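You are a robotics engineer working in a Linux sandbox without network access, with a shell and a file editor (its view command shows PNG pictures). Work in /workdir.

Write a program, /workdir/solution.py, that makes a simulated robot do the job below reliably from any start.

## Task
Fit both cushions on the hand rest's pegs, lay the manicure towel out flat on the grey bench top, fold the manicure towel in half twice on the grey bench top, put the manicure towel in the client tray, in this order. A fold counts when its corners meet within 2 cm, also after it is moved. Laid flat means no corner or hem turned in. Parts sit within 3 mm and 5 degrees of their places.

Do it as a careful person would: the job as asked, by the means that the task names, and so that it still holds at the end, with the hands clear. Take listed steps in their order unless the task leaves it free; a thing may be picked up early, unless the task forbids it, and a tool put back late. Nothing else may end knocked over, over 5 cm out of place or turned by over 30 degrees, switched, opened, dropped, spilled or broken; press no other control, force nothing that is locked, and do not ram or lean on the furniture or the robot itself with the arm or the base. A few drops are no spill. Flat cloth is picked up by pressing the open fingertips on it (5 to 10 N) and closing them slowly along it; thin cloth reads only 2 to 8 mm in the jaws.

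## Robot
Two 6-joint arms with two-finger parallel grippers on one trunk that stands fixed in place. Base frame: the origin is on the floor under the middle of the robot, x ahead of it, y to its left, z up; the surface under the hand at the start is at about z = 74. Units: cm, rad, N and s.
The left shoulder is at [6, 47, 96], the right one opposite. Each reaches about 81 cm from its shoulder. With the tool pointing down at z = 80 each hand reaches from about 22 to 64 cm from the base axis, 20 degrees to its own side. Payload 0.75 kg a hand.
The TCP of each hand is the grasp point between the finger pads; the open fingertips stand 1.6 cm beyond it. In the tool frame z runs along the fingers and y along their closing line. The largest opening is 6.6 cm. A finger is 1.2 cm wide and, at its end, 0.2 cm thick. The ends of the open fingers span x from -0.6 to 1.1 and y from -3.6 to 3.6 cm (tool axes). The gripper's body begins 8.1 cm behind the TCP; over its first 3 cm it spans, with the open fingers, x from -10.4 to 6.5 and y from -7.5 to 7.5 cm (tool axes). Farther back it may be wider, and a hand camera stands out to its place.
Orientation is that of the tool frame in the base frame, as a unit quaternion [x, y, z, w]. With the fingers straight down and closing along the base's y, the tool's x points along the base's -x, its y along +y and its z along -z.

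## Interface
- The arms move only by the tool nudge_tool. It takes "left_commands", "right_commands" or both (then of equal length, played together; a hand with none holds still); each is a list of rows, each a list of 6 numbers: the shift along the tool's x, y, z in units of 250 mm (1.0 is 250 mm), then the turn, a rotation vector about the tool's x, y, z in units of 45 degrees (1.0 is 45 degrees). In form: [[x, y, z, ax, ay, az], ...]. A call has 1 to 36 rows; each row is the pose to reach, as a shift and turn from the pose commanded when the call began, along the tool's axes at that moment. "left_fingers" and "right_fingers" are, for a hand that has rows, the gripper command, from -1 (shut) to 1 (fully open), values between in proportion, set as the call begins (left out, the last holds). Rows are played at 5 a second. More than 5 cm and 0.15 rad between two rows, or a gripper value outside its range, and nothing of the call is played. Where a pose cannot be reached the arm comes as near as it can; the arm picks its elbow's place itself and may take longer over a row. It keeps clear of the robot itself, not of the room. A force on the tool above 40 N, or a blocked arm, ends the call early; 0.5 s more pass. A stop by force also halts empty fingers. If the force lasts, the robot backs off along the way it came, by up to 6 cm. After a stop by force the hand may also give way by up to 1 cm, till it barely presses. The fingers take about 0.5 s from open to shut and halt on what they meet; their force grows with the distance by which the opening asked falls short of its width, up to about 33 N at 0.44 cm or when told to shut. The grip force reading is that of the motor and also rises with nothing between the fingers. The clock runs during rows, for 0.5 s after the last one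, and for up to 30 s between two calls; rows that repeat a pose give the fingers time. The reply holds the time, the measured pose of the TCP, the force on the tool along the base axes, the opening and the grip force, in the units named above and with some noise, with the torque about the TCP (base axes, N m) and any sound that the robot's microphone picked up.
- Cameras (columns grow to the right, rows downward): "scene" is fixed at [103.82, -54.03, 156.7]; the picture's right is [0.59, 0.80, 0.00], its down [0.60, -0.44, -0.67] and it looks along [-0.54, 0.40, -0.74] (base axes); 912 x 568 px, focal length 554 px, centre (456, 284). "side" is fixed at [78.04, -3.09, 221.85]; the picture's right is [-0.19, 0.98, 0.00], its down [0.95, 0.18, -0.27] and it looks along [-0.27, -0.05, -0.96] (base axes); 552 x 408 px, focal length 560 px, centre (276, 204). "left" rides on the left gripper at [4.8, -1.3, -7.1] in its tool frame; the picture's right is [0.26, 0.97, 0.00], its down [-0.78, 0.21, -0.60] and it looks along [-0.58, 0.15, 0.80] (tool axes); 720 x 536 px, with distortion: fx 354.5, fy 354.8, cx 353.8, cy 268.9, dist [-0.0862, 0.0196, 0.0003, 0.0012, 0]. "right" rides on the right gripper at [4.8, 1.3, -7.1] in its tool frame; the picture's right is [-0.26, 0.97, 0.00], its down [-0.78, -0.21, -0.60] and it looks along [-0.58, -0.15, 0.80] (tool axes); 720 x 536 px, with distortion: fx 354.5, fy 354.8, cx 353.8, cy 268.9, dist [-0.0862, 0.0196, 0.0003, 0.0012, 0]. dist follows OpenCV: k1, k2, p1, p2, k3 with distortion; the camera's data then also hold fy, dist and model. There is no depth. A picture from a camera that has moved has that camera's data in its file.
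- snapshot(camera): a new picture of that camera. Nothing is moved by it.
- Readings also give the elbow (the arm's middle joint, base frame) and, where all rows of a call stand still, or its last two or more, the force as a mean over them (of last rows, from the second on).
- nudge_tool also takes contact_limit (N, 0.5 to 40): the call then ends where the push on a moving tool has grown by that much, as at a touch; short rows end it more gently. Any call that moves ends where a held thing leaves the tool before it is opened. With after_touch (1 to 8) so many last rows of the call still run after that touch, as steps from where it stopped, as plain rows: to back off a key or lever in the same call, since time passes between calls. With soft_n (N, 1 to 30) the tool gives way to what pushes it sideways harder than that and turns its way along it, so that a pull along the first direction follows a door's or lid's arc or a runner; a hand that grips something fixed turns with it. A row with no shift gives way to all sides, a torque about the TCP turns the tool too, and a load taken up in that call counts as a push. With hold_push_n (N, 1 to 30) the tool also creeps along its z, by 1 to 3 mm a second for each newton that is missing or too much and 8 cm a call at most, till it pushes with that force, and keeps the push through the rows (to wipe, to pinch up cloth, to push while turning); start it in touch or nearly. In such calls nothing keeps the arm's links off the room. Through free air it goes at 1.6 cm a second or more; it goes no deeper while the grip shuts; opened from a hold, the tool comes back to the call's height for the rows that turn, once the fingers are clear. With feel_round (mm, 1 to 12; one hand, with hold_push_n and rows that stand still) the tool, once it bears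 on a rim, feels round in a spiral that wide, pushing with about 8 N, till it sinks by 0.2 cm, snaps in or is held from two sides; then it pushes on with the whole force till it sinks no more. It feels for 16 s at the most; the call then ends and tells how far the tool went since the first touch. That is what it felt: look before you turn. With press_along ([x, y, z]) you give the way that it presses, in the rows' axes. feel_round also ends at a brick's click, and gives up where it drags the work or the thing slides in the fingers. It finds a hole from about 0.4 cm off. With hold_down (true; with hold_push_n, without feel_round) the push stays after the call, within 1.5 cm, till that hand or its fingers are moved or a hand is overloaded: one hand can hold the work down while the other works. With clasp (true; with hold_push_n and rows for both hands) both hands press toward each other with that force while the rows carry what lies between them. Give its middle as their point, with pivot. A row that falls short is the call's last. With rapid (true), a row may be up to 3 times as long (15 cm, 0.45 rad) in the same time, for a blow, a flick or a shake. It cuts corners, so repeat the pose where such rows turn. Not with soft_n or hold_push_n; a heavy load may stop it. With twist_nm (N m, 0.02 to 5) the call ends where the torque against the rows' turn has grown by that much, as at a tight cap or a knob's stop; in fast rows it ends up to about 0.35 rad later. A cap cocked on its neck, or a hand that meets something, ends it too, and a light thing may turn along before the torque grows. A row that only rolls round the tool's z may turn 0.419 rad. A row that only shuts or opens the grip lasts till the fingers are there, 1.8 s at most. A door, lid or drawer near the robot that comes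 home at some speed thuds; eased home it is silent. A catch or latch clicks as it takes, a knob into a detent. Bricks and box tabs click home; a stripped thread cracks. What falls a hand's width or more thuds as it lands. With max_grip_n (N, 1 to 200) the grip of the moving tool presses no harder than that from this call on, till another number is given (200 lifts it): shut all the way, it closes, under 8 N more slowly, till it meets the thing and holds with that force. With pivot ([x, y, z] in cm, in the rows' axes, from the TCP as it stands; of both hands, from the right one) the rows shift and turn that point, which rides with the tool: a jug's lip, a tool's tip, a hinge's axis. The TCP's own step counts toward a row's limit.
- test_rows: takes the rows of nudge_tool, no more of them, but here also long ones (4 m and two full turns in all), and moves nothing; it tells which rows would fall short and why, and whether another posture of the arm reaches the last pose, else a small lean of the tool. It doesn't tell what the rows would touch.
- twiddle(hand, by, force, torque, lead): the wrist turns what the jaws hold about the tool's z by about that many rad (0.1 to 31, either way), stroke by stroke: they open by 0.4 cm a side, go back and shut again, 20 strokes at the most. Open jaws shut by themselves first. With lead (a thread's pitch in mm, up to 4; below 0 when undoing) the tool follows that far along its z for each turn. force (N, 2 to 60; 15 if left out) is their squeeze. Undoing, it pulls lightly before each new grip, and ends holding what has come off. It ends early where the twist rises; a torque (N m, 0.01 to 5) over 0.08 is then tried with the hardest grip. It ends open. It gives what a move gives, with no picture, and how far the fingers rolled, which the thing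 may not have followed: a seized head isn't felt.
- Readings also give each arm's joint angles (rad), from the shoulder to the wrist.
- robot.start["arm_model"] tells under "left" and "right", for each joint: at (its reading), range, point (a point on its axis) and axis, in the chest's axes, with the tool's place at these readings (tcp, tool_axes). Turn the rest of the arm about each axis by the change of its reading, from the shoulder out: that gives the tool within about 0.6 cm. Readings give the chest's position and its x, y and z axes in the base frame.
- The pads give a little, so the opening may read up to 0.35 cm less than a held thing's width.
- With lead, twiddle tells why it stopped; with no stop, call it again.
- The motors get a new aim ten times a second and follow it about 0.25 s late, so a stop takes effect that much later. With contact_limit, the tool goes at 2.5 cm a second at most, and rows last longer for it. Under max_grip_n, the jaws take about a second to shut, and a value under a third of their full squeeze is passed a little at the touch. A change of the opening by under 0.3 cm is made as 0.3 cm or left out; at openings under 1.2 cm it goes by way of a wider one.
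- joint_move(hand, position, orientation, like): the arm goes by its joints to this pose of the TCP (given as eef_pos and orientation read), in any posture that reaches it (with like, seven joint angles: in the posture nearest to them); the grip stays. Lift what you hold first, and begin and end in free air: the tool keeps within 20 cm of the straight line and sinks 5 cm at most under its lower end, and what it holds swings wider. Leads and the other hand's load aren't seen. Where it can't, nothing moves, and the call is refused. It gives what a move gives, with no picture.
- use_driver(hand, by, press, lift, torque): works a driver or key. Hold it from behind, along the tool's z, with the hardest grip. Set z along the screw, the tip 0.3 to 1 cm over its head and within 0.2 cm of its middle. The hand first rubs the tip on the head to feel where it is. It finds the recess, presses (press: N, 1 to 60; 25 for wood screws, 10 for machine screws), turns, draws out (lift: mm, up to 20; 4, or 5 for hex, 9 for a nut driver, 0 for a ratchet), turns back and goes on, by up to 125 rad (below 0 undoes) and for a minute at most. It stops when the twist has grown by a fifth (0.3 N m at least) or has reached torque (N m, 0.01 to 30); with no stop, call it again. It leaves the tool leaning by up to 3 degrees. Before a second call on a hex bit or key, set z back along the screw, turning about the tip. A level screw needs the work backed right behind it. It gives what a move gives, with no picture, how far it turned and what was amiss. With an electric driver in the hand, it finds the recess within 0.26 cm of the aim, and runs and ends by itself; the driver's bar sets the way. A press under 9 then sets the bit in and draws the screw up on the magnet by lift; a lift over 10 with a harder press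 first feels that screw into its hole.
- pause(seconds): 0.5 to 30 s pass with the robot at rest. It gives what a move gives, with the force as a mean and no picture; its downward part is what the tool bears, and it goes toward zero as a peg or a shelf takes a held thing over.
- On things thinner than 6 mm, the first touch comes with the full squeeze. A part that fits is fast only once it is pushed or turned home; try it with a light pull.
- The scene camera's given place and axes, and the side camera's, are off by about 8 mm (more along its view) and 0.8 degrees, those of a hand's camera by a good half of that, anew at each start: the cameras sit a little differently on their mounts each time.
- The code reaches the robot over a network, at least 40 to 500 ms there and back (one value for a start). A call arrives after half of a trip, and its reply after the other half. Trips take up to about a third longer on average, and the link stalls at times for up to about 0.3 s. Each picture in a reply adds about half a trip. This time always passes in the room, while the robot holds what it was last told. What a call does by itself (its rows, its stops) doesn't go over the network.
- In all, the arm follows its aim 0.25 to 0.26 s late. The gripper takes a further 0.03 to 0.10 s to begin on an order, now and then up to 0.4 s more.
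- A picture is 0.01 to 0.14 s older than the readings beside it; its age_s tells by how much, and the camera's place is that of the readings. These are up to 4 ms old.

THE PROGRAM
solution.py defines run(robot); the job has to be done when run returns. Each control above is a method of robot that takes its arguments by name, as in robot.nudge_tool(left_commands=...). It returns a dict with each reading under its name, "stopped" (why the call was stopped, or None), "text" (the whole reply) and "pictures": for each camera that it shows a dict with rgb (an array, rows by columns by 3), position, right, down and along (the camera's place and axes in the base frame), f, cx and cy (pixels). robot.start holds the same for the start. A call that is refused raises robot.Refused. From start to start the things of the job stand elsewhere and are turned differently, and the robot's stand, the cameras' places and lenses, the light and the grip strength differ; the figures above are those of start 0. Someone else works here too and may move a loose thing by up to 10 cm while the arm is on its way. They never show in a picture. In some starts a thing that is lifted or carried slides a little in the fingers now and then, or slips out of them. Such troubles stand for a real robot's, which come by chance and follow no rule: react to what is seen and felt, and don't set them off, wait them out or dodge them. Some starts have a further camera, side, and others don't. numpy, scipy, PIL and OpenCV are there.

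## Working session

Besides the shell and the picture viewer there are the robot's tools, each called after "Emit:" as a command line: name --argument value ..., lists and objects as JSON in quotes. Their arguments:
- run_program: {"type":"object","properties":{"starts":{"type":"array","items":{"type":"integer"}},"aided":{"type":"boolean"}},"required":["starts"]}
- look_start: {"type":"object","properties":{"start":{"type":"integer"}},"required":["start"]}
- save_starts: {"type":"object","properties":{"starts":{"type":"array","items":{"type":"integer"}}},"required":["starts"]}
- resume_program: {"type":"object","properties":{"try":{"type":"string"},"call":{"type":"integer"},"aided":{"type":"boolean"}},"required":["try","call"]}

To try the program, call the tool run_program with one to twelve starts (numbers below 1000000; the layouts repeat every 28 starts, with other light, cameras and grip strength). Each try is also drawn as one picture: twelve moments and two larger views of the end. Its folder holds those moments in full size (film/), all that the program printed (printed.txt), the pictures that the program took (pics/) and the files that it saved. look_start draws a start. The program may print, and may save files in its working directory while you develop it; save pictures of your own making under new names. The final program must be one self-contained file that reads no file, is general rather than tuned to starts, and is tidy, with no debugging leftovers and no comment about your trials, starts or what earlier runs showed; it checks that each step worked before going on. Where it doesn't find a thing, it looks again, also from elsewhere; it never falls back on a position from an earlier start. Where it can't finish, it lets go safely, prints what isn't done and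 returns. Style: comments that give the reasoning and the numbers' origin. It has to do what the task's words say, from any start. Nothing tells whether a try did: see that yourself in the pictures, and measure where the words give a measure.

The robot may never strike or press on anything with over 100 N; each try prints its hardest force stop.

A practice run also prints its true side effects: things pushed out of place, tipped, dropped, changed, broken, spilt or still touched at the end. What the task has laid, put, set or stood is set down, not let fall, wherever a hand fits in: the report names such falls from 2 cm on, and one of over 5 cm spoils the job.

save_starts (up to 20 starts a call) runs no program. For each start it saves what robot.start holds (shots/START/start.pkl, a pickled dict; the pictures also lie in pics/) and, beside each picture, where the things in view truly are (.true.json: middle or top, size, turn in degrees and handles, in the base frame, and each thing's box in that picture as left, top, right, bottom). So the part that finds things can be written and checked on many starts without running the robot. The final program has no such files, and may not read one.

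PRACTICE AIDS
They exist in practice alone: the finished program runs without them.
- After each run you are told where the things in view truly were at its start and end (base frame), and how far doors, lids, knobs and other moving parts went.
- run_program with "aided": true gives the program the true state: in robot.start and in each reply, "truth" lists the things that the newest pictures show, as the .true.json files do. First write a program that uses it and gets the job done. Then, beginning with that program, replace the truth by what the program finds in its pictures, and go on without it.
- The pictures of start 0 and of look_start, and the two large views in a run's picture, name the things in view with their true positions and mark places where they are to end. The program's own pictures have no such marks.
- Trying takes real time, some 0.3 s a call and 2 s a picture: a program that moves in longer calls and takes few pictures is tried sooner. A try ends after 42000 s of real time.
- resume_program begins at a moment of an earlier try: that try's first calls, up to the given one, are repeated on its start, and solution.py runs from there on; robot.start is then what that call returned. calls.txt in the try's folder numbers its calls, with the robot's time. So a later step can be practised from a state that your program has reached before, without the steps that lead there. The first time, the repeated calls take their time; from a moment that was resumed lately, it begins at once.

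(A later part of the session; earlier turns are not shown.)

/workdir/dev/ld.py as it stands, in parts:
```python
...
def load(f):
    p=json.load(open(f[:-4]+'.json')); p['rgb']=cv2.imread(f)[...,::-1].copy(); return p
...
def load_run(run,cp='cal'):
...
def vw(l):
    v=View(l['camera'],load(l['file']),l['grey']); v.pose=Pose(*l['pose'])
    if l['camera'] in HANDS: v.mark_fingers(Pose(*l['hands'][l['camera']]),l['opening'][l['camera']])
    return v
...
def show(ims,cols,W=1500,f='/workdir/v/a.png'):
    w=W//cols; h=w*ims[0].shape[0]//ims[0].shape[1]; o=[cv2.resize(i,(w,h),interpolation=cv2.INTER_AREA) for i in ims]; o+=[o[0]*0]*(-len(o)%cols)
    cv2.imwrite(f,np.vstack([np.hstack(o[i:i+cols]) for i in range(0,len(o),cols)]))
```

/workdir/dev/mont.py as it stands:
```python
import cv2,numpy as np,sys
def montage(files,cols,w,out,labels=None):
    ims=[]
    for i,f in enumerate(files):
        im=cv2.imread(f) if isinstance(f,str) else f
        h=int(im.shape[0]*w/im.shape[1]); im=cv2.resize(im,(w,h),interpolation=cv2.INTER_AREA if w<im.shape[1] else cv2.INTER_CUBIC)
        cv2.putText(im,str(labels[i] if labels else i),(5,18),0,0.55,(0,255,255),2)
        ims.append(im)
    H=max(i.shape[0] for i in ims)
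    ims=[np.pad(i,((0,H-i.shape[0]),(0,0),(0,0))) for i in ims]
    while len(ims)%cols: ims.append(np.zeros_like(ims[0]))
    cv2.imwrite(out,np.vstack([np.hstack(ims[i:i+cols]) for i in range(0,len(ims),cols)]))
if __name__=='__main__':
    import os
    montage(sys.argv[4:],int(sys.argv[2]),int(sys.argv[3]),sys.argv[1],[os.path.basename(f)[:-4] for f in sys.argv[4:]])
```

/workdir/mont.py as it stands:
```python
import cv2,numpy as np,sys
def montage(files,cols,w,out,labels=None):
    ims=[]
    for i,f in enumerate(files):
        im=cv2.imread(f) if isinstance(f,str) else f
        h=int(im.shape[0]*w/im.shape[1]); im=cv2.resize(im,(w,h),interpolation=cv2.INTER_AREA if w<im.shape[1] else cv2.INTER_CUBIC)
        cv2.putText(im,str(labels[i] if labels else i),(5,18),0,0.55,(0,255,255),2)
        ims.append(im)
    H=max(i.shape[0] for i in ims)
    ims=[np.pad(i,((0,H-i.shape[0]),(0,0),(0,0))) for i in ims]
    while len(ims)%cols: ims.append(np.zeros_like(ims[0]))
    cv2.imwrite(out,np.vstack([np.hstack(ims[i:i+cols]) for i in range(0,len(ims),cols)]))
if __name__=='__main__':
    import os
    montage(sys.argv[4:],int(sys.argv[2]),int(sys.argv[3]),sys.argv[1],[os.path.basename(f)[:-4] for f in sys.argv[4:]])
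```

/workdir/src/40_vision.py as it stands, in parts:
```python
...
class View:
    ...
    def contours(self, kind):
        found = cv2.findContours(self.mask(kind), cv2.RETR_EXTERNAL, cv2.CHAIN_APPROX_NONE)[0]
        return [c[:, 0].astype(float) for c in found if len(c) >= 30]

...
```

```bash
cd /workdir; for s in 62 65 67 69 76 78 79 83; do echo == $s; grep -a -E "^(sheet|strip|packet|drawn|end|OVER|IGN|check|tray aside|fetched)" runs/089_start$s/log.txt | sed -E 's/ w[0-9]+ jaws [0-9.]+ [0-9.]+//' | cut -c1-215; done
```

```text
== 62
fetched n119 t208 | (43.4 9.1 0.1) (34.6 -2.6 0.1) (36.6 -3.7 0.5) (46.9 10.5 2.7) open 0.2 top 7.3 D 4.58 2.32 14.64 17.68 14.50 18.16
tray aside n161 t291 | (45.7 26.0 0.4) (30.9 8.8 0.7) (38.8 4.0 1.6) (37.7 11.9 0.8) open 0.24 top 6.7 tray {'centre': [49.0, -43.5, 75.1], 'yaw': 24.0}
sheet None n250 t480 | (33.2 -26.1 0.9) (32.4 13.2 0.6) (56.0 13.0 0.5) (58.0 -20.2 0.1) open 0.82 top 3.8
sheet None n295 t560 | (42.7 -20.7 0.1) (30.5 16.4 0.5) (58.0 18.6 0.2) (59.8 -21.1 0.4) open 0.87 top 2.0
sheet None n338 t633 | (47.7 -23.2 0.5) (52.4 15.3 0.2) (35.6 11.7 0.1) (42.9 -26.9 0.1) open 0.67 top 2.0
sheet [] n382 t713 | (58.9 -22.9 0.1) (57.7 16.5 0.1) (30.3 15.6 0.1) (31.6 -24.0 0.1) open 1.0 top 0.7
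strip n422 t780 | (48.3 -21.9 0.3) (45.2 17.1 0.1) (47.1 16.3 0.2) (48.4 -22.8 0.1) open 0.52 top 1.8 D 0.93 2.06 39.12 39.12 38.22 40.03
packet before grip n472 t875 | (46.4 2.7 0.1) (45.7 4.9 0.3) (45.8 5.2 0.1) (44.5 5.0 0.1) open 0.26 top 2.3 D 2.98 0.37 2.32 1.32 2.57 1.22
packet est 0.40 n483 t898 | (46.6 -1.0 0.1) (45.8 0.2 0.4) (46.0 1.0 0.2) (44.8 1.2 0.1) open 0.26 top 2.9 D 2.84 0.85 1.47 1.22 2.09 1.45
check 0.40 2.0
packet before grip n488 t906 | (46.6 -1.0 0.1) (45.8 0.2 0.4) (46.0 1.0 0.2) (44.8 1.2 0.1) open 0.26 top 2.9 D 2.84 0.85 1.47 1.22 2.09 1.45
drawn n497 t925 | (51.4 -31.0 0.5) (51.9 -31.3 0.8) (51.7 -30.6 0.6) (50.6 -30.6 0.5) open 0.27 top 2.8 D 0.89 0.75 0.66 1.10 0.51 1.51
packet est 1.38 n501 t931 | (51.4 -31.0 0.5) (51.9 -31.3 0.8) (51.7 -30.6 0.6) (50.6 -30.6 0.5) open 0.27 top 2.8 D 0.89 0.75 0.66 1.10 0.51 1.51
check 1.38 2.0
check 1.38 2.2
end n527 t983 | (51.7 -7.7 0.5) (52.0 -8.4 0.7) (52.4 -7.8 0.6) (51.7 -6.8 0.5) open 0.27 top 2.5 D 0.90 0.73 0.79 1.22 0.71 1.64 tray {'centre': [40.2, -13.0, 75.1], 'yaw': -30.0}
== 65
tray aside n140 t255 | (32.3 40.9 3.3) (28.6 22.0 0.1) (30.8 3.9 0.1) (35.4 25.5 0.1) open 0.3 top 6.3 tray {'centre': [48.2, -49.1, 75.1], 'yaw': -152.0}
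sheet None n260 t503 | (29.2 -30.4 1.7) (24.0 6.5 0.1) (50.4 7.8 0.2) (49.3 -30.3 0.1) open 0.85 top 3.8
sheet None n303 t580 | (44.6 -27.5 1.0) (45.1 10.6 0.3) (25.5 9.7 1.1) (28.4 -29.5 0.3) open 0.81 top 1.9
sheet None n348 t661 | (53.0 -25.0 0.1) (48.4 13.2 0.7) (24.5 9.8 0.5) (34.8 -23.7 0.1) open 0.8 top 2.4
sheet None n389 t734 | (34.5 -30.6 1.1) (34.0 6.8 0.1) (45.1 8.8 0.8) (43.8 -27.8 1.5) open 0.68 top 2.7
sheet [('left', np.float64(1.49)), ('right', np.float64(0.85))] n433 t813 | (24.5 -27.7 0.6) (25.9 10.3 0.1) (51.2 12.4 0.2) (51.5 -26.2 0.1) open 1.0 top 0.9
sheet [('left', np.float64(1.48))] n467 t873 | (24.5 -27.7 0.6) (26.0 10.1 0.1) (51.2 12.4 0.1) (51.2 -26.3 0.1) open 1.0 top 0.9
== 67
tray aside n148 t239 | (36.9 35.1 4.9) (34.0 19.2 0.1) (33.0 4.1 0.1) (43.6 20.8 0.1) open 0.26 top 6.1 tray {'centre': [48.1, -44.0, 75.1], 'yaw': -154.0}
sheet None n267 t470 | (26.4 13.9 0.1) (32.0 -21.6 0.2) (52.7 -22.8 2.3) (52.1 13.6 0.1) open 0.87 top 2.5
sheet None n313 t542 | (26.8 15.2 0.5) (27.1 -20.4 0.1) (48.6 -23.1 1.9) (48.6 15.7 0.1) open 0.86 top 2.3
sheet None n357 t608 | (46.2 14.0 0.9) (44.8 -24.0 1.1) (34.3 -26.6 0.1) (30.7 12.5 0.1) open 0.61 top 4.0
sheet [('right', np.float64(1.68))] n400 t676 | (51.5 15.6 1.4) (50.9 -21.7 2.2) (24.8 -23.9 0.1) (24.5 15.7 0.1) open 0.99 top 2.2
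sheet [] n419 t707 | (51.5 15.6 1.4) (51.5 -22.4 1.8) (24.8 -23.9 0.1) (24.5 15.7 0.1) open 1.0 top 1.8
strip n463 t770 | (46.4 15.7 1.7) (47.0 -22.2 2.0) (47.4 -23.4 0.6) (47.1 15.9 0.1) open 0.51 top 2.0 D 1.76 1.89 37.91 39.30 39.13 38.15
packet before grip n515 t858 | (45.7 5.2 2.0) (45.9 4.0 0.1) (45.7 5.5 0.1) (45.6 6.0 0.4) open 0.27 top 2.2 D 1.79 1.51 2.26 0.59 1.92 2.04
packet est 1.70 n526 t878 | (45.7 0.4 2.0) (45.8 -0.2 0.1) (45.7 1.1 0.1) (45.4 1.6 0.4) open 0.27 top 2.3 D 2.02 1.30 1.99 0.66 2.02 1.87
check 1.70 2.0
packet before grip n531 t886 | (45.7 0.4 2.0) (45.8 -0.2 0.1) (45.7 1.1 0.1) (45.4 1.6 0.4) open 0.27 top 2.3 D 2.02 1.30 1.99 0.66 2.02 1.87
drawn n540 t904 | (51.1 -32.1 2.2) (50.5 -31.6 0.5) (50.9 -31.3 0.6) (50.5 -31.2 1.0) open 0.27 top 2.5 D 1.62 0.51 1.87 0.57 1.80 0.64
packet est 1.16 n544 t910 | (51.1 -32.1 2.2) (50.5 -31.6 0.5) (50.9 -31.3 0.6) (50.5 -31.2 1.0) open 0.27 top 2.5 D 1.62 0.51 1.87 0.57 1.80 0.64
check 1.16 2.0
check 1.16 2.2
end n561 t938 | (33.9 -27.6 2.2) (33.3 -27.9 0.5) (33.1 -27.5 0.6) (32.8 -27.8 0.9) open 0.26 top 2.4 D 1.71 0.46 1.83 0.52 1.79 0.65 tray {'centre': [44.2, -34.1, 75.1], 'yaw': -83.0}
== 69
fetched n119 t175 | (33.1 3.7 0.1) (35.5 -0.4 1.1) (53.4 0.5 0.1) (38.5 8.7 0.1) open 0.21 top 7.8 D 7.36 17.95 4.85 17.01 20.55 9.63
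tray aside n157 t242 | (41.1 30.5 0.2) (37.7 10.3 0.1) (38.9 3.2 0.1) (39.7 30.5 1.0) open 0.34 top 5.1 D 1.61 7.20 20.48 27.33 27.39 20.32 tray {'centre': [48.7, -49.4, 75.1], 'yaw': -154.0}
sheet None n251 t411 | (56.7 -25.3 0.9) (56.8 7.4 0.1) (29.2 9.8 0.4) (32.4 -28.5 1.5) open 0.9 top 2.2
sheet None n297 t481 | (56.6 -32.6 0.1) (60.6 6.2 0.1) (34.0 7.2 0.1) (30.8 -27.8 1.6) open 0.89 top 2.3
sheet None n336 t542 | (36.8 -28.4 1.7) (37.6 10.0 1.1) (49.1 8.7 1.0) (49.9 -28.1 1.7) open 0.69 top 2.0
sheet [] n381 t610 | (30.7 -29.3 1.1) (29.5 10.1 0.1) (56.6 10.8 0.1) (57.9 -28.3 0.1) open 1.0 top 1.1
strip n419 t667 | (48.6 -23.4 0.1) (46.7 15.8 0.1) (46.5 15.6 0.3) (48.9 -23.0 0.1) open 0.51 top 1.1 D 0.50 0.35 39.25 38.68 39.06 38.86
packet before grip n466 t749 | (34.7 7.1 0.5) (34.6 7.7 0.8) (45.4 4.4 0.1) (44.8 3.1 0.1) open 0.31 top 3.1 D 10.87 11.31 0.68 1.43 11.04 11.21
packet bad n477 t768 | (35.5 3.9 0.5) (35.4 4.0 0.7) (46.4 -0.8 0.5) (45.3 -0.6 0.8) open 0.31 top 3.3 D 10.79 12.00 0.24 1.16 11.87 10.92
IGNORED the towel's layers do not lie on each other
check 3.03 2.0
packet before grip n482 t776 | (35.5 3.9 0.5) (35.4 4.0 0.7) (46.4 -0.8 0.5) (45.3 -0.6 0.8) open 0.31 top 3.3 D 10.79 12.00 0.24 1.16 11.87 10.92
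drawn n490 t793 | (42.2 -36.2 4.0) (42.1 -36.5 4.1) (53.2 -37.3 0.6) (51.9 -37.1 1.4) open 0.31 top 4.1 D 10.08 11.67 0.33 1.54 11.57 10.18
packet bad n494 t797 | (42.2 -36.2 4.0) (42.1 -36.5 4.1) (53.2 -37.3 0.6) (51.9 -37.1 1.4) open 0.31 top 4.1 D 10.08 11.67 0.33 1.54 11.57 10.18
IGNORED the towel's layers do not lie on each other
check 2.39 2.0
check 2.39 2.2
end n515 t833 | (34.1 -40.8 3.9) (34.2 -41.0 4.0) (40.1 -31.5 0.7) (39.4 -32.5 1.4) open 0.31 top 4.0 D 10.16 11.66 0.24 1.41 11.52 10.30 tray {'centre': [48.6, -41.2, 75.1], 'yaw': -93.0}
== 76
fetched n131 t172 | (36.8 4.1 0.1) (29.1 -9.0 0.2) (39.3 3.9 1.8) (40.3 0.0 0.1) open 0.17 top 7.0 D 5.39 16.52 15.20 4.37 3.03 14.37
tray aside n174 t238 | (42.8 10.2 1.5) (22.0 14.2 0.5) (35.0 20.9 2.5) (39.0 21.8 1.3) open 0.23 top 6.8 D 12.21 14.76 21.20 4.27 13.28 18.64 tray {'centre': [48.2, -49.3, 75.1], 'yaw': -152.0}
sheet None n294 t441 | (31.1 -29.3 1.1) (26.9 8.1 0.1) (48.9 9.1 0.1) (51.4 -28.1 0.1) open 0.79 top 3.7
sheet None n336 t499 | (44.9 -29.5 1.0) (45.4 8.1 0.3) (27.2 9.5 0.2) (28.5 -29.6 0.1) open 0.79 top 1.8
sheet [] n383 t563 | (52.4 -29.3 0.1) (53.1 9.4 0.1) (25.5 10.5 0.2) (25.2 -29.2 0.1) open 1.0 top 0.6
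strip n421 t616 | (45.9 -24.4 0.1) (44.9 13.9 0.3) (44.6 14.5 0.1) (45.8 -24.7 0.1) open 0.51 top 1.2 D 0.32 0.70 38.31 39.22 38.92 38.61
packet before grip n472 t693 | (44.3 0.6 0.2) (45.0 1.8 0.5) (44.4 2.8 0.1) (43.6 2.6 0.1) open 0.26 top 2.3 D 2.12 1.23 1.42 0.82 2.20 1.66
packet est 1.45 n483 t712 | (43.7 -3.2 0.1) (44.0 -2.5 0.5) (43.5 -1.4 0.2) (43.0 -1.4 0.1) open 0.26 top 2.3 D 1.93 1.24 0.86 0.51 1.81 1.54
check 1.45 2.0
packet before grip n488 t718 | (43.7 -3.2 0.1) (44.0 -2.5 0.5) (43.5 -1.4 0.2) (43.0 -1.4 0.1) open 0.26 top 2.3 D 1.93 1.24 0.86 0.51 1.81 1.54
drawn n496 t734 | (49.7 -37.0 0.5) (50.7 -37.4 1.0) (50.2 -36.7 0.7) (49.7 -36.7 0.7) open 0.27 top 2.4 D 0.36 0.91 1.19 0.50 0.62 1.26
packet est 2.01 n500 t738 | (49.7 -37.0 0.5) (50.7 -37.4 1.0) (50.2 -36.7 0.7) (49.7 -36.7 0.7) open 0.27 top 2.4 D 0.36 0.91 1.19 0.50 0.62 1.26
OVER forced
fetched n528 t784 | (47.9 -26.5 0.2) (40.8 10.8 0.1) (34.2 3.1 0.1) (47.7 -26.7 0.1) open 0.46 top 3.4 D 0.30 10.14 37.97 32.72 32.62 38.13
tray aside n560 t833 | (38.1 2.0 0.1) (38.0 37.9 0.1) (33.1 36.4 0.1) (38.5 2.9 0.1) open 0.4 top 3.9 D 0.98 5.12 35.90 33.93 34.76 35.00 tray {'centre': [48.2, -49.3, 75.1], 'yaw': -152.0}
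tray aside n651 t987 | (32.5 12.1 15.5) (35.4 -25.8 14.9) (37.7 -27.1 37.3) (35.5 8.9 34.4) open 0.19 top 38.4
== 78
tray aside n134 t210 | (36.1 43.6 1.0) (33.4 14.6 1.2) (37.1 16.2 0.1) (36.9 35.0 0.1) open 0.29 top 4.6 D 8.68 4.18 29.13 18.80 27.43 20.73 tray {'centre': [48.1, -54.3, 75.1], 'yaw': -154.0}
sheet None n256 t435 | (25.2 6.4 0.4) (24.3 -31.8 1.3) (50.0 -33.4 0.1) (52.2 3.4 0.6) open 0.94 top 1.4
sheet None n306 t508 | (25.4 7.1 0.2) (25.0 -30.4 0.1) (49.8 -34.6 0.1) (52.8 4.3 0.6) open 0.94 top 1.7
sheet None n348 t569 | (46.7 4.0 0.3) (45.9 -33.9 1.3) (32.0 -37.2 1.4) (28.3 1.8 0.1) open 0.78 top 1.7
sheet [('right', np.float64(1.13))] n396 t641 | (57.0 0.9 0.1) (49.5 -36.9 0.1) (22.8 -33.3 0.3) (30.4 5.0 0.1) open 0.99 top 1.3
sheet [] n415 t670 | (57.0 0.9 0.1) (49.7 -37.2 0.1) (22.9 -33.3 0.3) (30.4 5.0 0.1) open 0.99 top 1.1
strip n455 t730 | (44.4 13.5 0.2) (44.0 -24.8 0.2) (43.8 -25.7 0.1) (43.7 12.8 0.1) open 0.51 top 1.4 D 0.99 0.93 38.30 38.50 39.20 37.60
packet before grip n509 t822 | (44.4 1.8 0.5) (43.6 0.3 0.3) (43.4 1.5 0.4) (42.8 2.1 0.7) open 0.26 top 2.2 D 1.64 1.22 1.71 0.90 1.05 2.01
packet est 1.82 n520 t842 | (44.4 -2.9 0.7) (43.6 -3.6 0.5) (43.4 -2.5 0.6) (42.8 -2.2 0.9) open 0.27 top 2.3 D 1.76 1.12 1.08 0.73 1.08 1.66
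check 1.82 2.0
packet before grip n525 t851 | (44.4 -2.9 0.7) (43.6 -3.6 0.5) (43.4 -2.5 0.6) (42.8 -2.2 0.9) open 0.27 top 2.3 D 1.76 1.12 1.08 0.73 1.08 1.66
drawn n533 t868 | (52.0 -42.6 1.2) (50.7 -42.6 1.0) (50.9 -42.4 1.3) (50.3 -42.6 1.3) open 0.27 top 2.8 D 1.70 0.41 1.32 0.63 1.12 0.50
packet est 0.88 n537 t872 | (52.0 -42.6 1.2) (50.7 -42.6 1.0) (50.9 -42.4 1.3) (50.3 -42.6 1.3) open 0.27 top 2.8 D 1.70 0.41 1.32 0.63 1.12 0.50
check 0.88 2.0
check 0.88 2.2
end n553 t898 | (41.1 -34.2 1.2) (40.3 -35.0 1.0) (40.3 -34.8 1.3) (39.9 -35.3 1.4) open 0.27 top 2.8 D 1.64 0.36 1.15 0.65 1.00 0.64 tray {'centre': [47.3, -45.3, 75.1], 'yaw': -109.0}
== 79
fetched n134 t187 | (35.2 -3.6 0.1) (27.7 5.1 1.6) (41.2 -5.6 0.1) (40.1 0.1 0.1) open 0.23 top 5.1 D 6.14 17.29 11.58 5.81 6.32 13.45
tray aside n178 t265 | (25.6 18.8 0.3) (33.4 45.7 1.5) (33.3 29.7 0.2) (43.9 12.2 0.9) open 0.37 top 4.9 tray {'centre': [47.2, -55.1, 75.1], 'yaw': -148.0}
OVER the towel's tip is not where it should be
tray aside n275 t438 | (27.0 32.9 0.1) (37.5 4.0 0.1) (35.6 23.1 0.1) (40.3 39.8 1.9) open 0.41 top 3.6 tray {'centre': [47.2, -55.1, 75.1], 'yaw': -148.0}
OVER the towel's tip is not where it should be
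tray aside n312 t498 | (33.8 33.5 0.3) (27.9 6.6 0.1) (36.0 27.3 0.1) (36.0 20.4 0.4) open 0.31 top 5.3 tray {'centre': [47.2, -55.1, 75.1], 'yaw': -148.0}
sheet None n406 t662 | (26.1 -32.5 0.3) (32.1 3.8 0.1) (49.2 2.5 0.1) (52.7 -34.3 0.1) open 0.87 top 3.5
sheet [] n452 t728 | (25.7 -33.3 0.1) (25.3 6.2 0.1) (52.5 6.0 0.1) (53.0 -32.8 0.1) open 1.0 top 0.8
strip n489 t781 | (44.1 -25.6 0.1) (42.8 13.5 0.6) (42.7 13.7 0.8) (44.3 -25.2 0.1) open 0.51 top 1.3 D 0.45 0.30 39.12 38.94 39.33 38.73
packet before grip n534 t855 | (41.3 2.3 0.3) (40.4 2.5 1.0) (42.7 1.9 0.8) (41.8 1.2 0.2) open 0.27 top 2.1 D 1.21 2.39 1.16 1.29 1.54 2.07
packet est 2.47 n545 t874 | (42.6 -2.1 0.3) (41.8 -2.1 1.1) (44.0 -3.0 0.7) (43.0 -3.2 0.2) open 0.28 top 2.0 D 1.17 2.41 1.13 1.14 1.71 1.86
check 2.47 2.0
packet before grip n550 t882 | (42.6 -2.1 0.3) (41.8 -2.1 1.1) (44.0 -3.0 0.7) (43.0 -3.2 0.2) open 0.28 top 2.0 D 1.17 2.41 1.13 1.14 1.71 1.86
drawn n559 t902 | (50.8 -42.2 0.8) (50.0 -42.6 1.6) (52.1 -43.1 1.9) (50.6 -42.3 0.6) open 0.27 top 2.5 D 0.30 2.18 1.20 2.14 1.93 1.20
packet est 2.22 n563 t907 | (50.8 -42.2 0.8) (50.0 -42.6 1.6) (52.1 -43.1 1.9) (50.6 -42.3 0.6) open 0.27 top 2.5 D 0.30 2.18 1.20 2.14 1.93 1.20
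check 2.22 2.0
check 2.22 2.2
end n590 t948 | (35.9 -35.0 0.8) (35.8 -35.8 1.6) (37.3 -34.1 1.1) (36.0 -35.2 0.6) open 0.27 top 2.5 D 0.30 2.32 1.14 1.77 1.69 1.18 tray {'centre': [45.4, -44.8, 75.1], 'yaw': -90.0}
== 83
fetched n121 t206 | (41.5 2.3 0.1) (27.1 0.4 0.1) (35.0 -1.9 2.5) (42.2 -9.2 0.4) open 0.2 top 5.5
tray aside n166 t298 | (40.3 14.2 0.2) (31.6 15.1 0.1) (26.1 24.8 2.6) (27.8 14.7 3.2) open 0.17 top 5.5 D 12.86 11.43 8.75 10.26 17.88 4.92 tray {'centre': [49.1, -53.7, 75.1], 'yaw': -153.0}
OVER the towel's tip is not where it should be
tray aside n230 t429 | (32.8 35.9 1.3) (27.0 31.6 0.4) (29.3 13.9 1.8) (33.9 21.1 0.1) open 0.25 top 5.9 tray {'centre': [49.1, -53.7, 75.1], 'yaw': -153.0}
OVER the towel's tip is not where it should be
tray aside n269 t508 | (33.1 36.4 2.7) (32.5 34.5 0.1) (32.2 9.6 1.8) (33.7 19.5 0.8) open 0.27 top 4.9 D 17.02 24.96 3.28 10.06 26.83 15.06 tray {'centre': [49.1, -53.7, 75.1], 'yaw': -153.0}
OVER the towel's tip is not where it should be
tray aside n308 t585 | (40.3 24.2 2.5) (22.8 20.0 -12.8) (25.2 14.7 1.8) (32.4 31.7 1.6) open 0.29 top 3.8 tray {'centre': [49.1, -53.7, 75.1], 'yaw': -153.0}
OVER the towel's tip is not where it should be
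tray aside n346 t656 | (25.8 12.5 0.1) (27.1 25.0 0.1) (21.0 21.4 0.4) (39.4 13.4 1.3) open 0.23 top 5.7 tray {'centre': [49.1, -53.7, 75.1], 'yaw': -153.0}
OVER the towel's tip is not where it should be
end n370 t703 | (25.8 12.3 0.1) (27.1 24.9 0.1) (20.8 21.8 0.9) (39.5 13.4 1.3) open 0.24 top 5.6 tray {'centre': [40.0, -41.3, 75.1], 'yaw': -89.0}
```

```bash
cd /workdir && for s in 62 67 69 76 78 79; do echo == $s; grep -a -A22 "checkpoint strip" runs/089_start$s/log.txt | grep -a -E "press|hover|shut|pinched|hanging|lay start|laid|gripped" | sed -E 's/ w[0-9]+ / /; s/ open [0-9.]+ top [0-9.]+//' | cut -c1-190; done
```

```text
== 62
  press left [0.06 0.04 0.66] level 0.4 roll 0.3 head -179 lean 25
  press right [-0.    0.05  0.67] level 0.1 roll 0.5 head 1 lean 15
  hover 0.43
  shut ('left', 'right') [0.38, 0.34]
  pinched n453 t832 jaws 0.38 0.34 | (48.7 -19.2 0.2) (45.3 15.3 0.1) (47.2 14.5 0.3) (48.1 -20.9 0.1) D 1.81 2.07 34.67 35.41 33.73 36.31
  hanging n457 t842 jaws 0.32 0.34 | (48.0 -3.7 7.2) (47.3 0.0 6.7) (47.3 -0.4 6.0) (46.5 -3.2 5.5) D 2.32 0.81 3.80 2.95 3.58 3.51
  lay start n461 t849 jaws 0.29 0.34 | (47.8 13.0 2.6) (47.3 16.8 3.1) (47.2 15.9 2.3) (46.4 13.4 0.9) D 2.24 1.21 3.87 2.97 2.98 4.15
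  laid n464 t856 jaws 0.29 0.36 | (45.6 2.6 0.1) (44.6 4.7 0.3) (44.7 5.1 0.1) (43.4 4.6 0.1) D 2.97 0.46 2.33 1.39 2.66 1.22
  gripped [-0.07 -0.01  0.02] 0.38
  gripped [0.13 0.08 0.09] 0.36
== 67
  press left [-0.03 -0.07  0.74] level 0.3 roll 0.1 head -180 lean 25
  press right [-0.03  0.03  0.77] level 0.5 roll 0.7 head 0 lean 15
  hover 0.35
  shut ('left', 'right') [0.29, 0.4]
  pinched n496 t819 jaws 0.29 0.40 | (46.5 13.9 1.6) (47.5 -20.1 2.0) (48.0 -21.3 0.6) (47.2 14.1 0.1) D 1.67 1.91 34.02 35.41 35.25 34.25
  hanging n500 t828 jaws 0.29 0.33 | (46.8 0.7 7.7) (47.0 -5.9 7.8) (47.6 -4.4 6.5) (47.0 -0.6 6.6) D 1.71 2.07 6.60 3.85 5.30 5.43
  lay start n504 t834 jaws 0.29 0.33 | (46.3 18.0 3.6) (46.4 11.5 3.1) (46.9 12.9 1.8) (46.2 16.7 2.0) D 2.06 1.97 6.52 3.87 5.44 5.32
  laid n507 t840 jaws 0.29 0.37 | (44.0 4.3 2.0) (44.4 3.1 0.1) (44.0 4.5 0.1) (43.8 5.0 0.4) D 1.76 1.46 2.28 0.62 1.91 2.01
  gripped [-0.12 -0.01  0.01] 0.35
  gripped [ 0.2  -0.09  0.06] 0.44
== 69
  press left [-0.05 -0.07  0.6 ] level 0.3 roll 0.1 head -178 lean 25
  press right [0.11 0.02 0.79] level 0.0 roll 0.1 head 2 lean 15
  hover 0.46
  shut ('left', 'right') [0.35, 0.26]
  pinched n447 t710 jaws 0.35 0.26 | (47.5 -22.9 0.1) (45.8 14.7 0.1) (46.0 13.9 0.2) (47.9 -21.8 0.1) D 1.17 0.83 37.64 35.75 36.83 36.56
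  hanging n451 t718 jaws 0.35 0.26 | (37.3 -4.5 1.8) (37.6 -3.6 1.7) (46.6 -0.9 6.2) (45.1 -3.7 6.1) D 8.94 10.42 0.95 3.18 10.90 8.70
  lay start n455 t725 jaws 0.35 0.26 | (37.8 12.7 0.1) (37.7 14.1 0.1) (47.3 16.3 3.0) (45.0 13.1 2.0) D 7.46 10.27 1.40 4.07 10.57 7.61
  laid n458 t731 jaws 0.34 0.26 | (33.8 5.3 0.4) (33.6 5.8 0.7) (44.7 3.8 0.1) (44.3 2.3 0.1) D 10.92 11.29 0.62 1.55 11.01 11.27
  gripped [ 0.   -0.23 -0.05] 0.19
  gripped [-0.04 -0.07 -0.06] 0.19
== 76
  press left [ 0.   -0.02  0.65] level 0.5 roll 0.8 head -179 lean 10
  press right [0.05 0.02 0.4 ] level -0.1 roll -0.0 head 1 lean 0
  hover 0.42
  shut ('left', 'right') [0.66, 0.36]
  pinched n453 t657 jaws 0.66 0.36 | (45.2 -22.8 0.2) (44.6 12.3 0.3) (44.4 13.0 0.1) (45.1 -23.2 0.1) D 0.42 0.75 35.11 36.21 35.81 35.50
  hanging n457 t665 jaws 0.36 0.36 | (45.1 -5.6 6.2) (45.1 -2.3 6.8) (45.1 -4.6 5.6) (44.8 -5.6 5.6) D 0.67 2.59 3.35 1.04 1.17 3.52
  lay start n461 t671 jaws 0.36 0.36 | (45.5 11.0 1.7) (45.8 14.0 3.1) (44.7 11.9 1.4) (45.3 11.0 1.3) D 0.45 2.92 3.32 1.09 1.24 3.53
  laid n464 t676 jaws 0.36 0.36 | (43.5 0.8 0.2) (43.8 2.1 0.5) (42.9 3.1 0.2) (42.5 2.5 0.1) D 1.97 1.38 1.37 0.73 2.38 1.42
  gripped [-0.15 -0.02 -0.21] 0.43
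  gripped [ 0.01  0.06 -0.09] 0.4
== 78
  press left [0.04 0.08 0.58] level 0.8 roll 0.7 head -180 lean 0
  press right [-0.    0.02  0.65] level 0.7 roll 0.9 head -0 lean 10
  hover 0.44
  shut ('left', 'right') [0.38, 0.7]
  pinched n489 t779 jaws 0.38 0.70 | (43.7 12.1 0.2) (43.6 -22.8 0.3) (43.6 -23.8 0.1) (43.2 11.6 0.1) D 0.71 1.02 34.90 35.40 35.90 34.40
  hanging n494 t794 jaws 0.35 0.51 | (44.7 -4.0 5.9) (44.3 -7.0 7.1) (44.0 -6.2 5.5) (43.0 -4.3 5.6) D 1.75 1.81 3.26 2.15 2.34 3.35
  lay start n498 t800 jaws 0.35 0.50 | (45.7 14.2 2.5) (45.2 10.9 2.8) (45.1 11.4 1.6) (43.8 13.4 1.9) D 2.15 1.30 3.35 2.40 3.00 3.00
  laid n501 t805 jaws 0.34 0.51 | (42.9 1.9 0.5) (42.4 0.3 0.4) (41.9 1.4 0.4) (41.2 1.8 0.7) D 1.71 1.21 1.68 0.86 1.12 1.94
  gripped [-0.05 -0.12 -0.06] 0.5
  gripped [0.09 0.17 0.01] 0.5
== 79
  press left [ 0.04 -0.03  0.24] level 0.1 roll 0.0 head -178 lean 0
  press right [-0.   -0.08  0.74] level 0.6 roll 0.4 head 2 lean 10
  hover 0.52
  shut ('left', 'right') [0.34, 0.57]
  pinched n515 t818 jaws 0.34 0.57 | (43.9 -23.9 0.1) (42.6 11.9 0.6) (42.5 12.0 0.8) (44.1 -23.5 0.2) D 0.46 0.24 35.83 35.54 35.93 35.43
  hanging n519 t826 jaws 0.34 0.55 | (42.2 -5.2 5.0) (41.3 -4.5 5.1) (42.9 -3.5 6.0) (42.5 -6.6 5.5) D 1.52 2.09 1.14 3.17 2.09 2.45
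  lay start n523 t832 jaws 0.34 0.47 | (42.7 11.1 0.3) (41.8 11.8 0.6) (43.6 13.1 1.9) (42.9 9.8 0.7) D 1.37 2.57 1.18 3.58 2.71 2.28
  laid n526 t837 jaws 0.34 0.55 | (41.2 2.3 0.3) (40.2 2.5 1.0) (42.6 1.9 0.8) (41.7 1.2 0.2) D 1.21 2.48 1.24 1.29 1.54 2.14
  gripped [-0.19  0.03 -0.2 ] 0.52
  gripped [0.07 0.06 0.14] 0.47
```

```bash
cd /workdir && sed -E 's/ w[0-9]+ / /; s/ open [0-9.]+//' runs/089_start83/log.txt | grep -a -v "^  File\|^    \|Traceback" | sed -n '/checkpoint cush/,$p' | cut -c1-190 | head -75
```

```text
== checkpoint cush call 98
heap right [ 46. -24.]
  press right [0.04 0.01 0.49] level 0.0 roll -0.4 head 31 lean 0
  shut ['right'] [0.32]
fetched n121 t206 jaws 6.60 6.59 | (41.5 2.3 0.1) (27.1 0.4 0.1) (35.0 -1.9 2.5) (42.2 -9.2 0.4) top 5.5
heap left [35.  3.]
  press left [-0.06  0.14  0.47] level -0.5 roll -1.2 head -68 lean 0
  shut ['left'] [0.8]
hang 21.8 n140 t244 jaws 0.65 6.59 | (37.4 -7.7 17.9) (29.7 -2.7 11.6) (29.0 -10.5 28.7) (31.4 -17.2 24.4) top 36.6
dipped n143 t249 jaws 0.64 6.59 | (38.8 10.3 0.1) (30.1 12.4 0.1) (28.1 14.6 7.8) (28.1 7.9 3.2) top 16.0 D 11.40 8.25 8.95 8.13 13.87 5.82
dip 0 [29.47  7.63] 21.8
tray [ 39.07 -41.3    0.05] 96 [0.01 0.02]
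  route 2.2597770991906785 [  9.93 -14.04  -1.19]
  spotted [ 35.  -44.    0.1]
tray [ 39.05 -41.31   0.05] 96 [0. 0.]
  route 2.2599124826341606 [  9.95 -14.03  -1.18]
  spotted None
  wall 0.26
  slid [ 0.13  1.01 -0.05] [ 0.81 -0.01  1.28] 0.26
tray [ 48.79 -54.18   2.04] 89 [0. 0.]
tray aside n166 t298 jaws 0.64 6.56 | (40.3 14.2 0.2) (31.6 15.1 0.1) (26.1 24.8 2.6) (27.8 14.7 3.2) top 5.5 D 12.86 11.43 8.75 10.26 17.88 4.92 tray {'centre': [49.1, -53.7, 75.1], 'yaw': 
 tip left [36.54 13.16] -88
  press left [0.   0.07 0.41] level -0.9 roll -1.3 head -88 lean 0
  shut ['left'] [0.5]
hang 21.7 n189 t345 jaws 0.47 6.56 | (30.3 -4.4 34.1) (31.3 -5.4 32.4) (34.4 -7.2 14.5) (36.1 -4.3 24.7) top 40.2 D 11.05 18.26 2.21 10.74 20.22 9.14
dipped n192 t351 jaws 0.46 6.56 | (29.8 21.0 12.6) (30.5 21.2 10.2) (33.1 2.8 1.4) (29.5 21.5 0.6) top 16.4 D 12.01 20.56 2.51 19.06 21.62 9.66
dip 1 [29.15 -3.45] 21.7
OVER the towel's tip is not where it should be
over n199 t366 jaws 6.60 6.56 | (28.7 33.1 1.1) (27.0 29.9 0.2) (33.9 9.2 2.2) (26.1 24.9 0.1) top 5.7 D 8.66 21.91 3.73 17.66 24.48 5.08
heap left [32. 27.]
  press left [-0.07  0.01  0.53] level -0.2 roll -0.7 head -42 lean 0
  shut ['left'] [0.46]
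hang 20.2 n221 t412 jaws 0.43 6.56 | (33.1 1.0 29.3) (29.0 -2.9 28.2) (30.0 -9.8 12.1) (36.5 -9.5 22.2) top 36.7 D 13.12 17.54 5.76 12.01 20.54 11.65
dipped n224 t418 jaws 0.43 6.56 | (32.5 26.1 11.7) (27.8 22.7 9.8) (28.4 8.4 0.7) (34.3 18.1 0.1) top 16.1
dip 0 [21.53  0.48] 20.2
tray [ 48.76 -54.15   2.04] 89 [0.   0.01]
tray aside n230 t429 jaws 0.43 6.56 | (32.8 35.9 1.3) (27.0 31.6 0.4) (29.3 13.9 1.8) (33.9 21.1 0.1) top 5.9 tray {'centre': [49.1, -53.7, 75.1], 'yaw': -153.0}
OVER the towel's tip is not where it should be
over n236 t443 jaws 6.53 6.56 | (32.1 37.0 0.9) (26.7 32.0 0.1) (29.4 13.6 1.6) (34.2 21.4 0.1) top 5.9
heap left [32. 29.]
  rocked -1.5 -0.7
  press left [0.06 0.02 0.6 ] level -0.7 roll -0.3 head -47 lean 0
  shut ['left'] [0.77]
hang 22.5 n260 t491 jaws 0.58 6.56 | (34.3 0.4 32.4) (31.4 -1.6 28.3) (36.0 -11.6 10.8) (36.5 -10.0 26.3) top 35.6 D 12.26 20.67 5.41 15.59 24.77 10.03
dipped n263 t496 jaws 0.58 6.56 | (34.4 24.7 15.7) (30.6 24.9 12.7) (35.7 7.2 1.0) (35.7 15.5 5.0) top 17.8 D 14.17 21.82 4.85 9.21 22.89 13.18
dip 0 [22.13  2.97] 22.5
tray [ 48.73 -54.13   2.04] 89 [0. 0.]
tray aside n269 t508 jaws 0.59 6.56 | (33.1 36.4 2.7) (32.5 34.5 0.1) (32.2 9.6 1.8) (33.7 19.5 0.8) top 4.9 D 17.02 24.96 3.28 10.06 26.83 15.06 tray {'centre': [49.1, -53.7, 75.1], 'yaw': 
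OVER the towel's tip is not where it should be
over n275 t517 jaws 6.58 6.56 | (34.4 37.4 0.9) (32.1 34.6 0.1) (32.2 9.6 1.8) (33.7 19.4 0.8) top 4.7 D 18.01 25.06 3.71 9.96 27.90 15.30
heap left [25. 23.]
  press left [-0.1   0.23  0.38] level 1.1 roll 0.8 head -41 lean 0
  shut ['left'] [0.2]
hang 33.6 n299 t566 jaws 0.19 6.56 | (33.6 -14.0 26.4) (27.0 -0.8 9.7) (27.4 -13.5 17.5) (28.9 -11.1 39.4) top 45.8
dipped n302 t572 jaws 0.19 6.56 | (33.3 14.4 6.1) (22.8 6.0 0.1) (36.4 14.2 0.1) (30.2 13.9 18.6) top 26.5
dip 0 [25.26  3.25] 33.6
tray [ 48.75 -54.11   2.04] 89 [0. 0.]
tray aside n308 t585 jaws 0.19 6.56 | (40.3 24.2 2.5) (22.8 20.0 -12.8) (25.2 14.7 1.8) (32.4 31.7 1.6) top 3.8 tray {'centre': [49.1, -53.7, 75.1], 'yaw': -153.0}
OVER the towel's tip is not where it should be
over n314 t594 jaws 6.58 6.56 | (40.3 24.2 2.4) (23.0 19.9 -12.8) (25.2 14.7 1.8) (32.5 31.8 1.6) top 3.9
heap left [24. 30.]
  rocked 1.5 0.5
  press left [ 0.05 -0.23  0.29] level 0.5 roll -0.0 head -39 lean 5
  shut ['left'] [0.38]
hang 21.1 n337 t639 jaws 0.34 6.56 | (34.4 -17.4 19.1) (31.7 -3.6 14.3) (23.8 -11.5 22.8) (32.8 -11.5 12.0) top 34.2
dipped n340 t644 jaws 0.34 6.56 | (29.9 5.3 0.1) (30.2 20.6 0.1) (24.1 15.3 2.2) (39.8 9.3 1.6) top 14.0
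dip 0 [29.64  3.11] 21.1
tray [ 48.75 -54.13   2.04] 89 [0.01 0.02]
tray aside n346 t656 jaws 0.34 6.56 | (25.8 12.5 0.1) (27.1 25.0 0.1) (21.0 21.4 0.4) (39.4 13.4 1.3) top 5.7 tray {'centre': [49.1, -53.7, 75.1], 'yaw': -153.0}
OVER the towel's tip is not where it should be
over n352 t669 jaws 6.54 6.56 | (25.8 12.3 0.1) (27.1 24.9 0.1) (20.8 21.8 0.9) (39.5 13.4 1.3) top 5.6
tray [ 48.71 -54.11   2.04] 89 [0. 0.]
  route 2.2690720758499836 [-9.64 12.81  1.15]
  spotted None
  wall 0.26
```

```bash
cd /workdir && cat dev/cr.py | head -20; python3 - <<'EOF'
import pickle
L=pickle.load(open('/workdir/runs/089_start83/looks.pkl','rb'))
print([(l['n'],l['camera'][0:2]) for l in L if 185<l['n']<280])
EOF
sed -E 's/ w[0-9]+ / /; s/ open [0-9.]+//' runs/089_start79/log.txt | grep -a -v "^  File\|^    \|Traceback" | sed -n '/checkpoint cush/,$p' | grep -a -E "^(hang|dip|OVER|over| tip)" | cut -c1-150 | head -32
```

```text
# crops round the towel: RUN:call:camera ...
exec(open('/workdir/dev/ld.py').read())
ims=[]; C={}
for a in sys.argv[2:]:
    run,n,cam=a.split(':')[:3]
    if run not in C: C[run]=load_run('/workdir/runs/'+run,'cush' if os.path.exists('/workdir/runs/'+run+'/cp_cush.pkl') else None)[1]
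    l=[l for l in C[run] if l['camera']==cam and l['n']<=int(n)][-1]
    v=vw(l); im=cv2.imread(l['file'])
    n_,lab,st,_=cv2.connectedComponentsWithStats(v.mask('towel')); big=st[1:][st[1:,4]>0.15*st[1:,4].max()]
    x,y=big[:,0].min(),big[:,1].min(); w=(big[:,0]+big[:,2]).max()-x; h=(big[:,1]+big[:,3]).max()-y; w2=int(max(w,h*4/3)*1.08+10)
    im=cv2.getRectSubPix(im,(w2,w2*3//4),(float(x+w/2),float(y+h/2)))
    im=cv2.resize(np.clip(im*1.25,0,255).astype(np.uint8),(840,630),interpolation=cv2.INTER_CUBIC); cv2.putText(im,a,(4,26),0,.9,(0,255,255),2); ims.append(im)
show(ims,int(sys.argv[1]),1800)
[(188, 'ri'), (189, 'sc'), (191, 'ri'), (192, 'sc'), (198, 'le'), (199, 'sc'), (203, 'sc'), (206, 'le'), (220, 'ri'), (221, 'sc'), (223, 'ri'), (224, 'sc'), (226, 'sc'), (229, 'ri'), (230, 'sc'), (235, 'le'), (236, 'sc'), (239, 'sc'), (242, 'le'), (259, 'ri'), (260, 'sc'), (262, 'ri'), (263, 'sc'), (265, 'sc'), (268, 'ri'), (269, 'sc'), (274, 'le'), (275, 'sc'), (278, 'sc')]
hang 35.2 n159 t225 jaws 1.22 6.60 | (29.0 -5.7 19.6) (33.7 -1.7 43.1) (31.3 -4.7 33.7) (36.1 -12.0 11.7) top 49.9
dipped n162 t230 jaws 1.25 6.60 | (25.9 16.2 1.3) (33.1 24.2 27.3) (30.9 19.0 13.3) (43.7 6.6 1.9) top 30.7
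dip 0 [42.14  7.39] 35.2
 tip left [45.12 12.57] -72
hang 40.0 n198 t307 jaws 0.26 6.60 | (37.2 -4.2 28.8) (34.9 -4.2 9.0) (33.0 -11.6 18.8) (36.2 -7.5 50.1) top 52.1
dipped n201 t311 jaws 0.26 6.60 | (33.5 23.6 10.1) (35.2 4.8 0.1) (36.6 9.3 0.3) (37.1 18.2 30.1) top 33.3 D 21.03 4.72 21.36 31.10 17.61 32.91
dip 1 [35.63  3.22] 40.0
 tip right [36.03  5.  ] -76
OVER the towel's tip is not where it should be
over n241 t378 jaws 6.60 0.21 | (36.9 1.4 0.2) (28.0 -26.8 3.2) (40.5 -14.5 0.2) (33.4 8.4 2.2) top 4.3
hang 33.7 n265 t421 jaws 0.31 6.60 | (32.8 -2.0 33.7) (32.9 -12.6 15.3) (37.6 -4.8 21.3) (38.9 -4.2 45.4) top 52.2
dipped n268 t426 jaws 0.31 6.60 | (33.5 23.3 8.8) (33.5 -4.0 0.1) (36.3 18.6 0.1) (38.5 22.7 22.1) top 27.2
dip 0 [34.08 -4.87] 33.7
OVER the towel's tip is not where it should be
over n281 t446 jaws 6.60 6.60 | (27.0 32.9 0.1) (37.5 4.0 0.1) (35.6 23.1 0.1) (40.5 41.0 2.3) top 4.5
hang 24.6 n302 t482 jaws 0.42 6.60 | (34.7 -5.1 30.4) (30.6 -10.0 7.9) (36.7 -5.0 17.4) (37.3 -6.3 13.8) top 34.1 D 16.85 12.35 23.39 3.87 13.15 9.66
dipped n305 t487 jaws 0.39 6.60 | (34.9 20.4 15.4) (26.2 3.6 0.1) (35.2 26.5 3.4) (34.5 18.7 0.1) top 18.7
dip 0 [27.41  1.44] 24.6
 tip left [29.01  6.74] -117
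hang 40.1 n333 t538 jaws 0.26 6.60 | (36.3 -5.8 17.1) (34.8 -3.4 48.1) (36.8 -6.3 31.0) (29.6 -10.5 10.2) top 52.0
dipped n336 t543 jaws 0.26 6.60 | (32.0 12.2 0.1) (35.0 21.9 32.7) (34.6 18.2 9.9) (31.6 -4.5 0.1) top 32.8
dip 1 [31.93 -5.81] 40.1
 tip right [32.22 -4.39] -64
 tip left [45.77  1.47] 40
```

```bash
cd /workdir && cat dev/ld.py; cat > dev/dp.py <<'EOF'
# whole pictures with the towel mask's outlines: RUN:call:cam
exec(open('/workdir/dev/ld.py').read())
ims=[]; C={}
for a in sys.argv[2:]:
    run,n,cam=a.split(':')[:3]
    if run not in C: C[run]=load_run('/workdir/runs/'+run,'cush')[1]
    l=[l for l in C[run] if l['camera']==cam and l['n']<=int(n)][-1]
    v=vw(l); im=cv2.imread(l['file'])
    for c in v.contours('towel'): cv2.polylines(im,[c.astype(np.int32)],True,(0,255,0),1)
    im=cv2.resize(im,(720,536)); cv2.putText(im,a,(4,26),0,.9,(0,255,255),2); ims.append(im)
show(ims,int(sys.argv[1]),1800)
EOF
python3 dev/dp.py 3 089_start83:191:right 089_start83:198:left 089_start83:223:right 089_start83:235:left 089_start83:262:right 089_start83:301:right 089_start83:339:right 089_start83:351:left 089_start79:280:left
```

```text
import sys,pickle,glob,json,os,time
for _f in sorted(glob.glob('/workdir/src/[1-9]*.py')): exec(compile(open(_f).read(),_f,'exec'))
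np.set_printoptions(precision=2,suppress=True,linewidth=200)
from mont import montage
def load(f):
    p=json.load(open(f[:-4]+'.json')); p['rgb']=cv2.imread(f)[...,::-1].copy(); return p
def start(s): return pickle.load(open(f'/workdir/shots/{s}/start.pkl','rb'))
def truth(s):
    T=[]
    for f in glob.glob(f'/workdir/shots/{s}/pics/*.true.json'):
        for t in json.load(open(f))['things']:
            t.pop('box',None)
            if t not in T: T.append(t)
    return T
def bgr(v,g=1): return np.clip(v.rgb*g,0,255).astype(np.uint8)[...,::-1].copy()
def dots(im,u,c,r=1):
    for x in np.atleast_2d(u): 
        if np.all(abs(x)<1e4): cv2.circle(im,tuple(np.round(x).astype(int)),r,c,-1)

def load_run(run,cp='cal'):
    st=pickle.load(open(f'{run}/cp_{cp}.pkl' if cp else (glob.glob(f'{run}/cp_*.pkl')+[f for f in glob.glob('/workdir/runs/*_'+run.split('_')[-1]+'/cp_cush.pkl')][-1:])[0],'rb')); rig=Rig.__new__(Rig)
    rig.values=st['values']; rig.greys=st['greys']; rig.fixed_cameras=st['fixed']; rig.priors={}; rig.sightings=[]; rig.arms={}
    rig.__dict__.update(st['more'])
    for h,d in st['arms'].items():
        a=Arm.__new__(Arm); a.__dict__.update({k:(Pose(*v[1:]) if isinstance(v,tuple) and len(v) and isinstance(v[0],str) else v) for k,v in d.items()}); rig.arms[h]=a
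    for h,a in rig.arms.items(): a.errors=rig.values[h+' joints']
    L=pickle.load(open(f'{run}/looks.pkl','rb'))
    fs=sorted((f for f in glob.glob(f'{run}/pics/*.png') if '/000_' not in f),key=lambda f:int(os.path.basename(f).split('_')[0]))
    for l,f in zip(L,fs[-len(L):]): l['file']=f
    return rig,L
def log(*a): pass
def draw(im,view,shape,pose,c):
    for part in shape:
        h=cv2.convexHull((lambda l:(l[:,:2]/np.maximum(l[:,2:],.5)))((view.pose.inverse()@pose).apply(part)).astype(np.float32))[:,0]
        h=np.concatenate([np.linspace(a,b,12) for a,b in zip(h,np.roll(h,-1,0))])
        u=view.distort(h)*view.focal+view.centre
        cv2.polylines(im,[np.round(u*8).astype(np.int32)],True,c,1,cv2.LINE_AA,3)

def vw(l):
    v=View(l['camera'],load(l['file']),l['grey']); v.pose=Pose(*l['pose'])
    if l['camera'] in HANDS: v.mark_fingers(Pose(*l['hands'][l['camera']]),l['opening'][l['camera']])
    return v
def lift(p,h): return np.c_[p,np.full(len(p),74+h)]
def show(ims,cols,W=1500,f='/workdir/v/a.png'):
    w=W//cols; h=w*ims[0].shape[0]//ims[0].shape[1]; o=[cv2.resize(i,(w,h),interpolation=cv2.INTER_AREA) for i in ims]; o+=[o[0]*0]*(-len(o)%cols)
    cv2.imwrite(f,np.vstack([np.hstack(o[i:i+cols]) for i in range(0,len(o),cols)]))
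```

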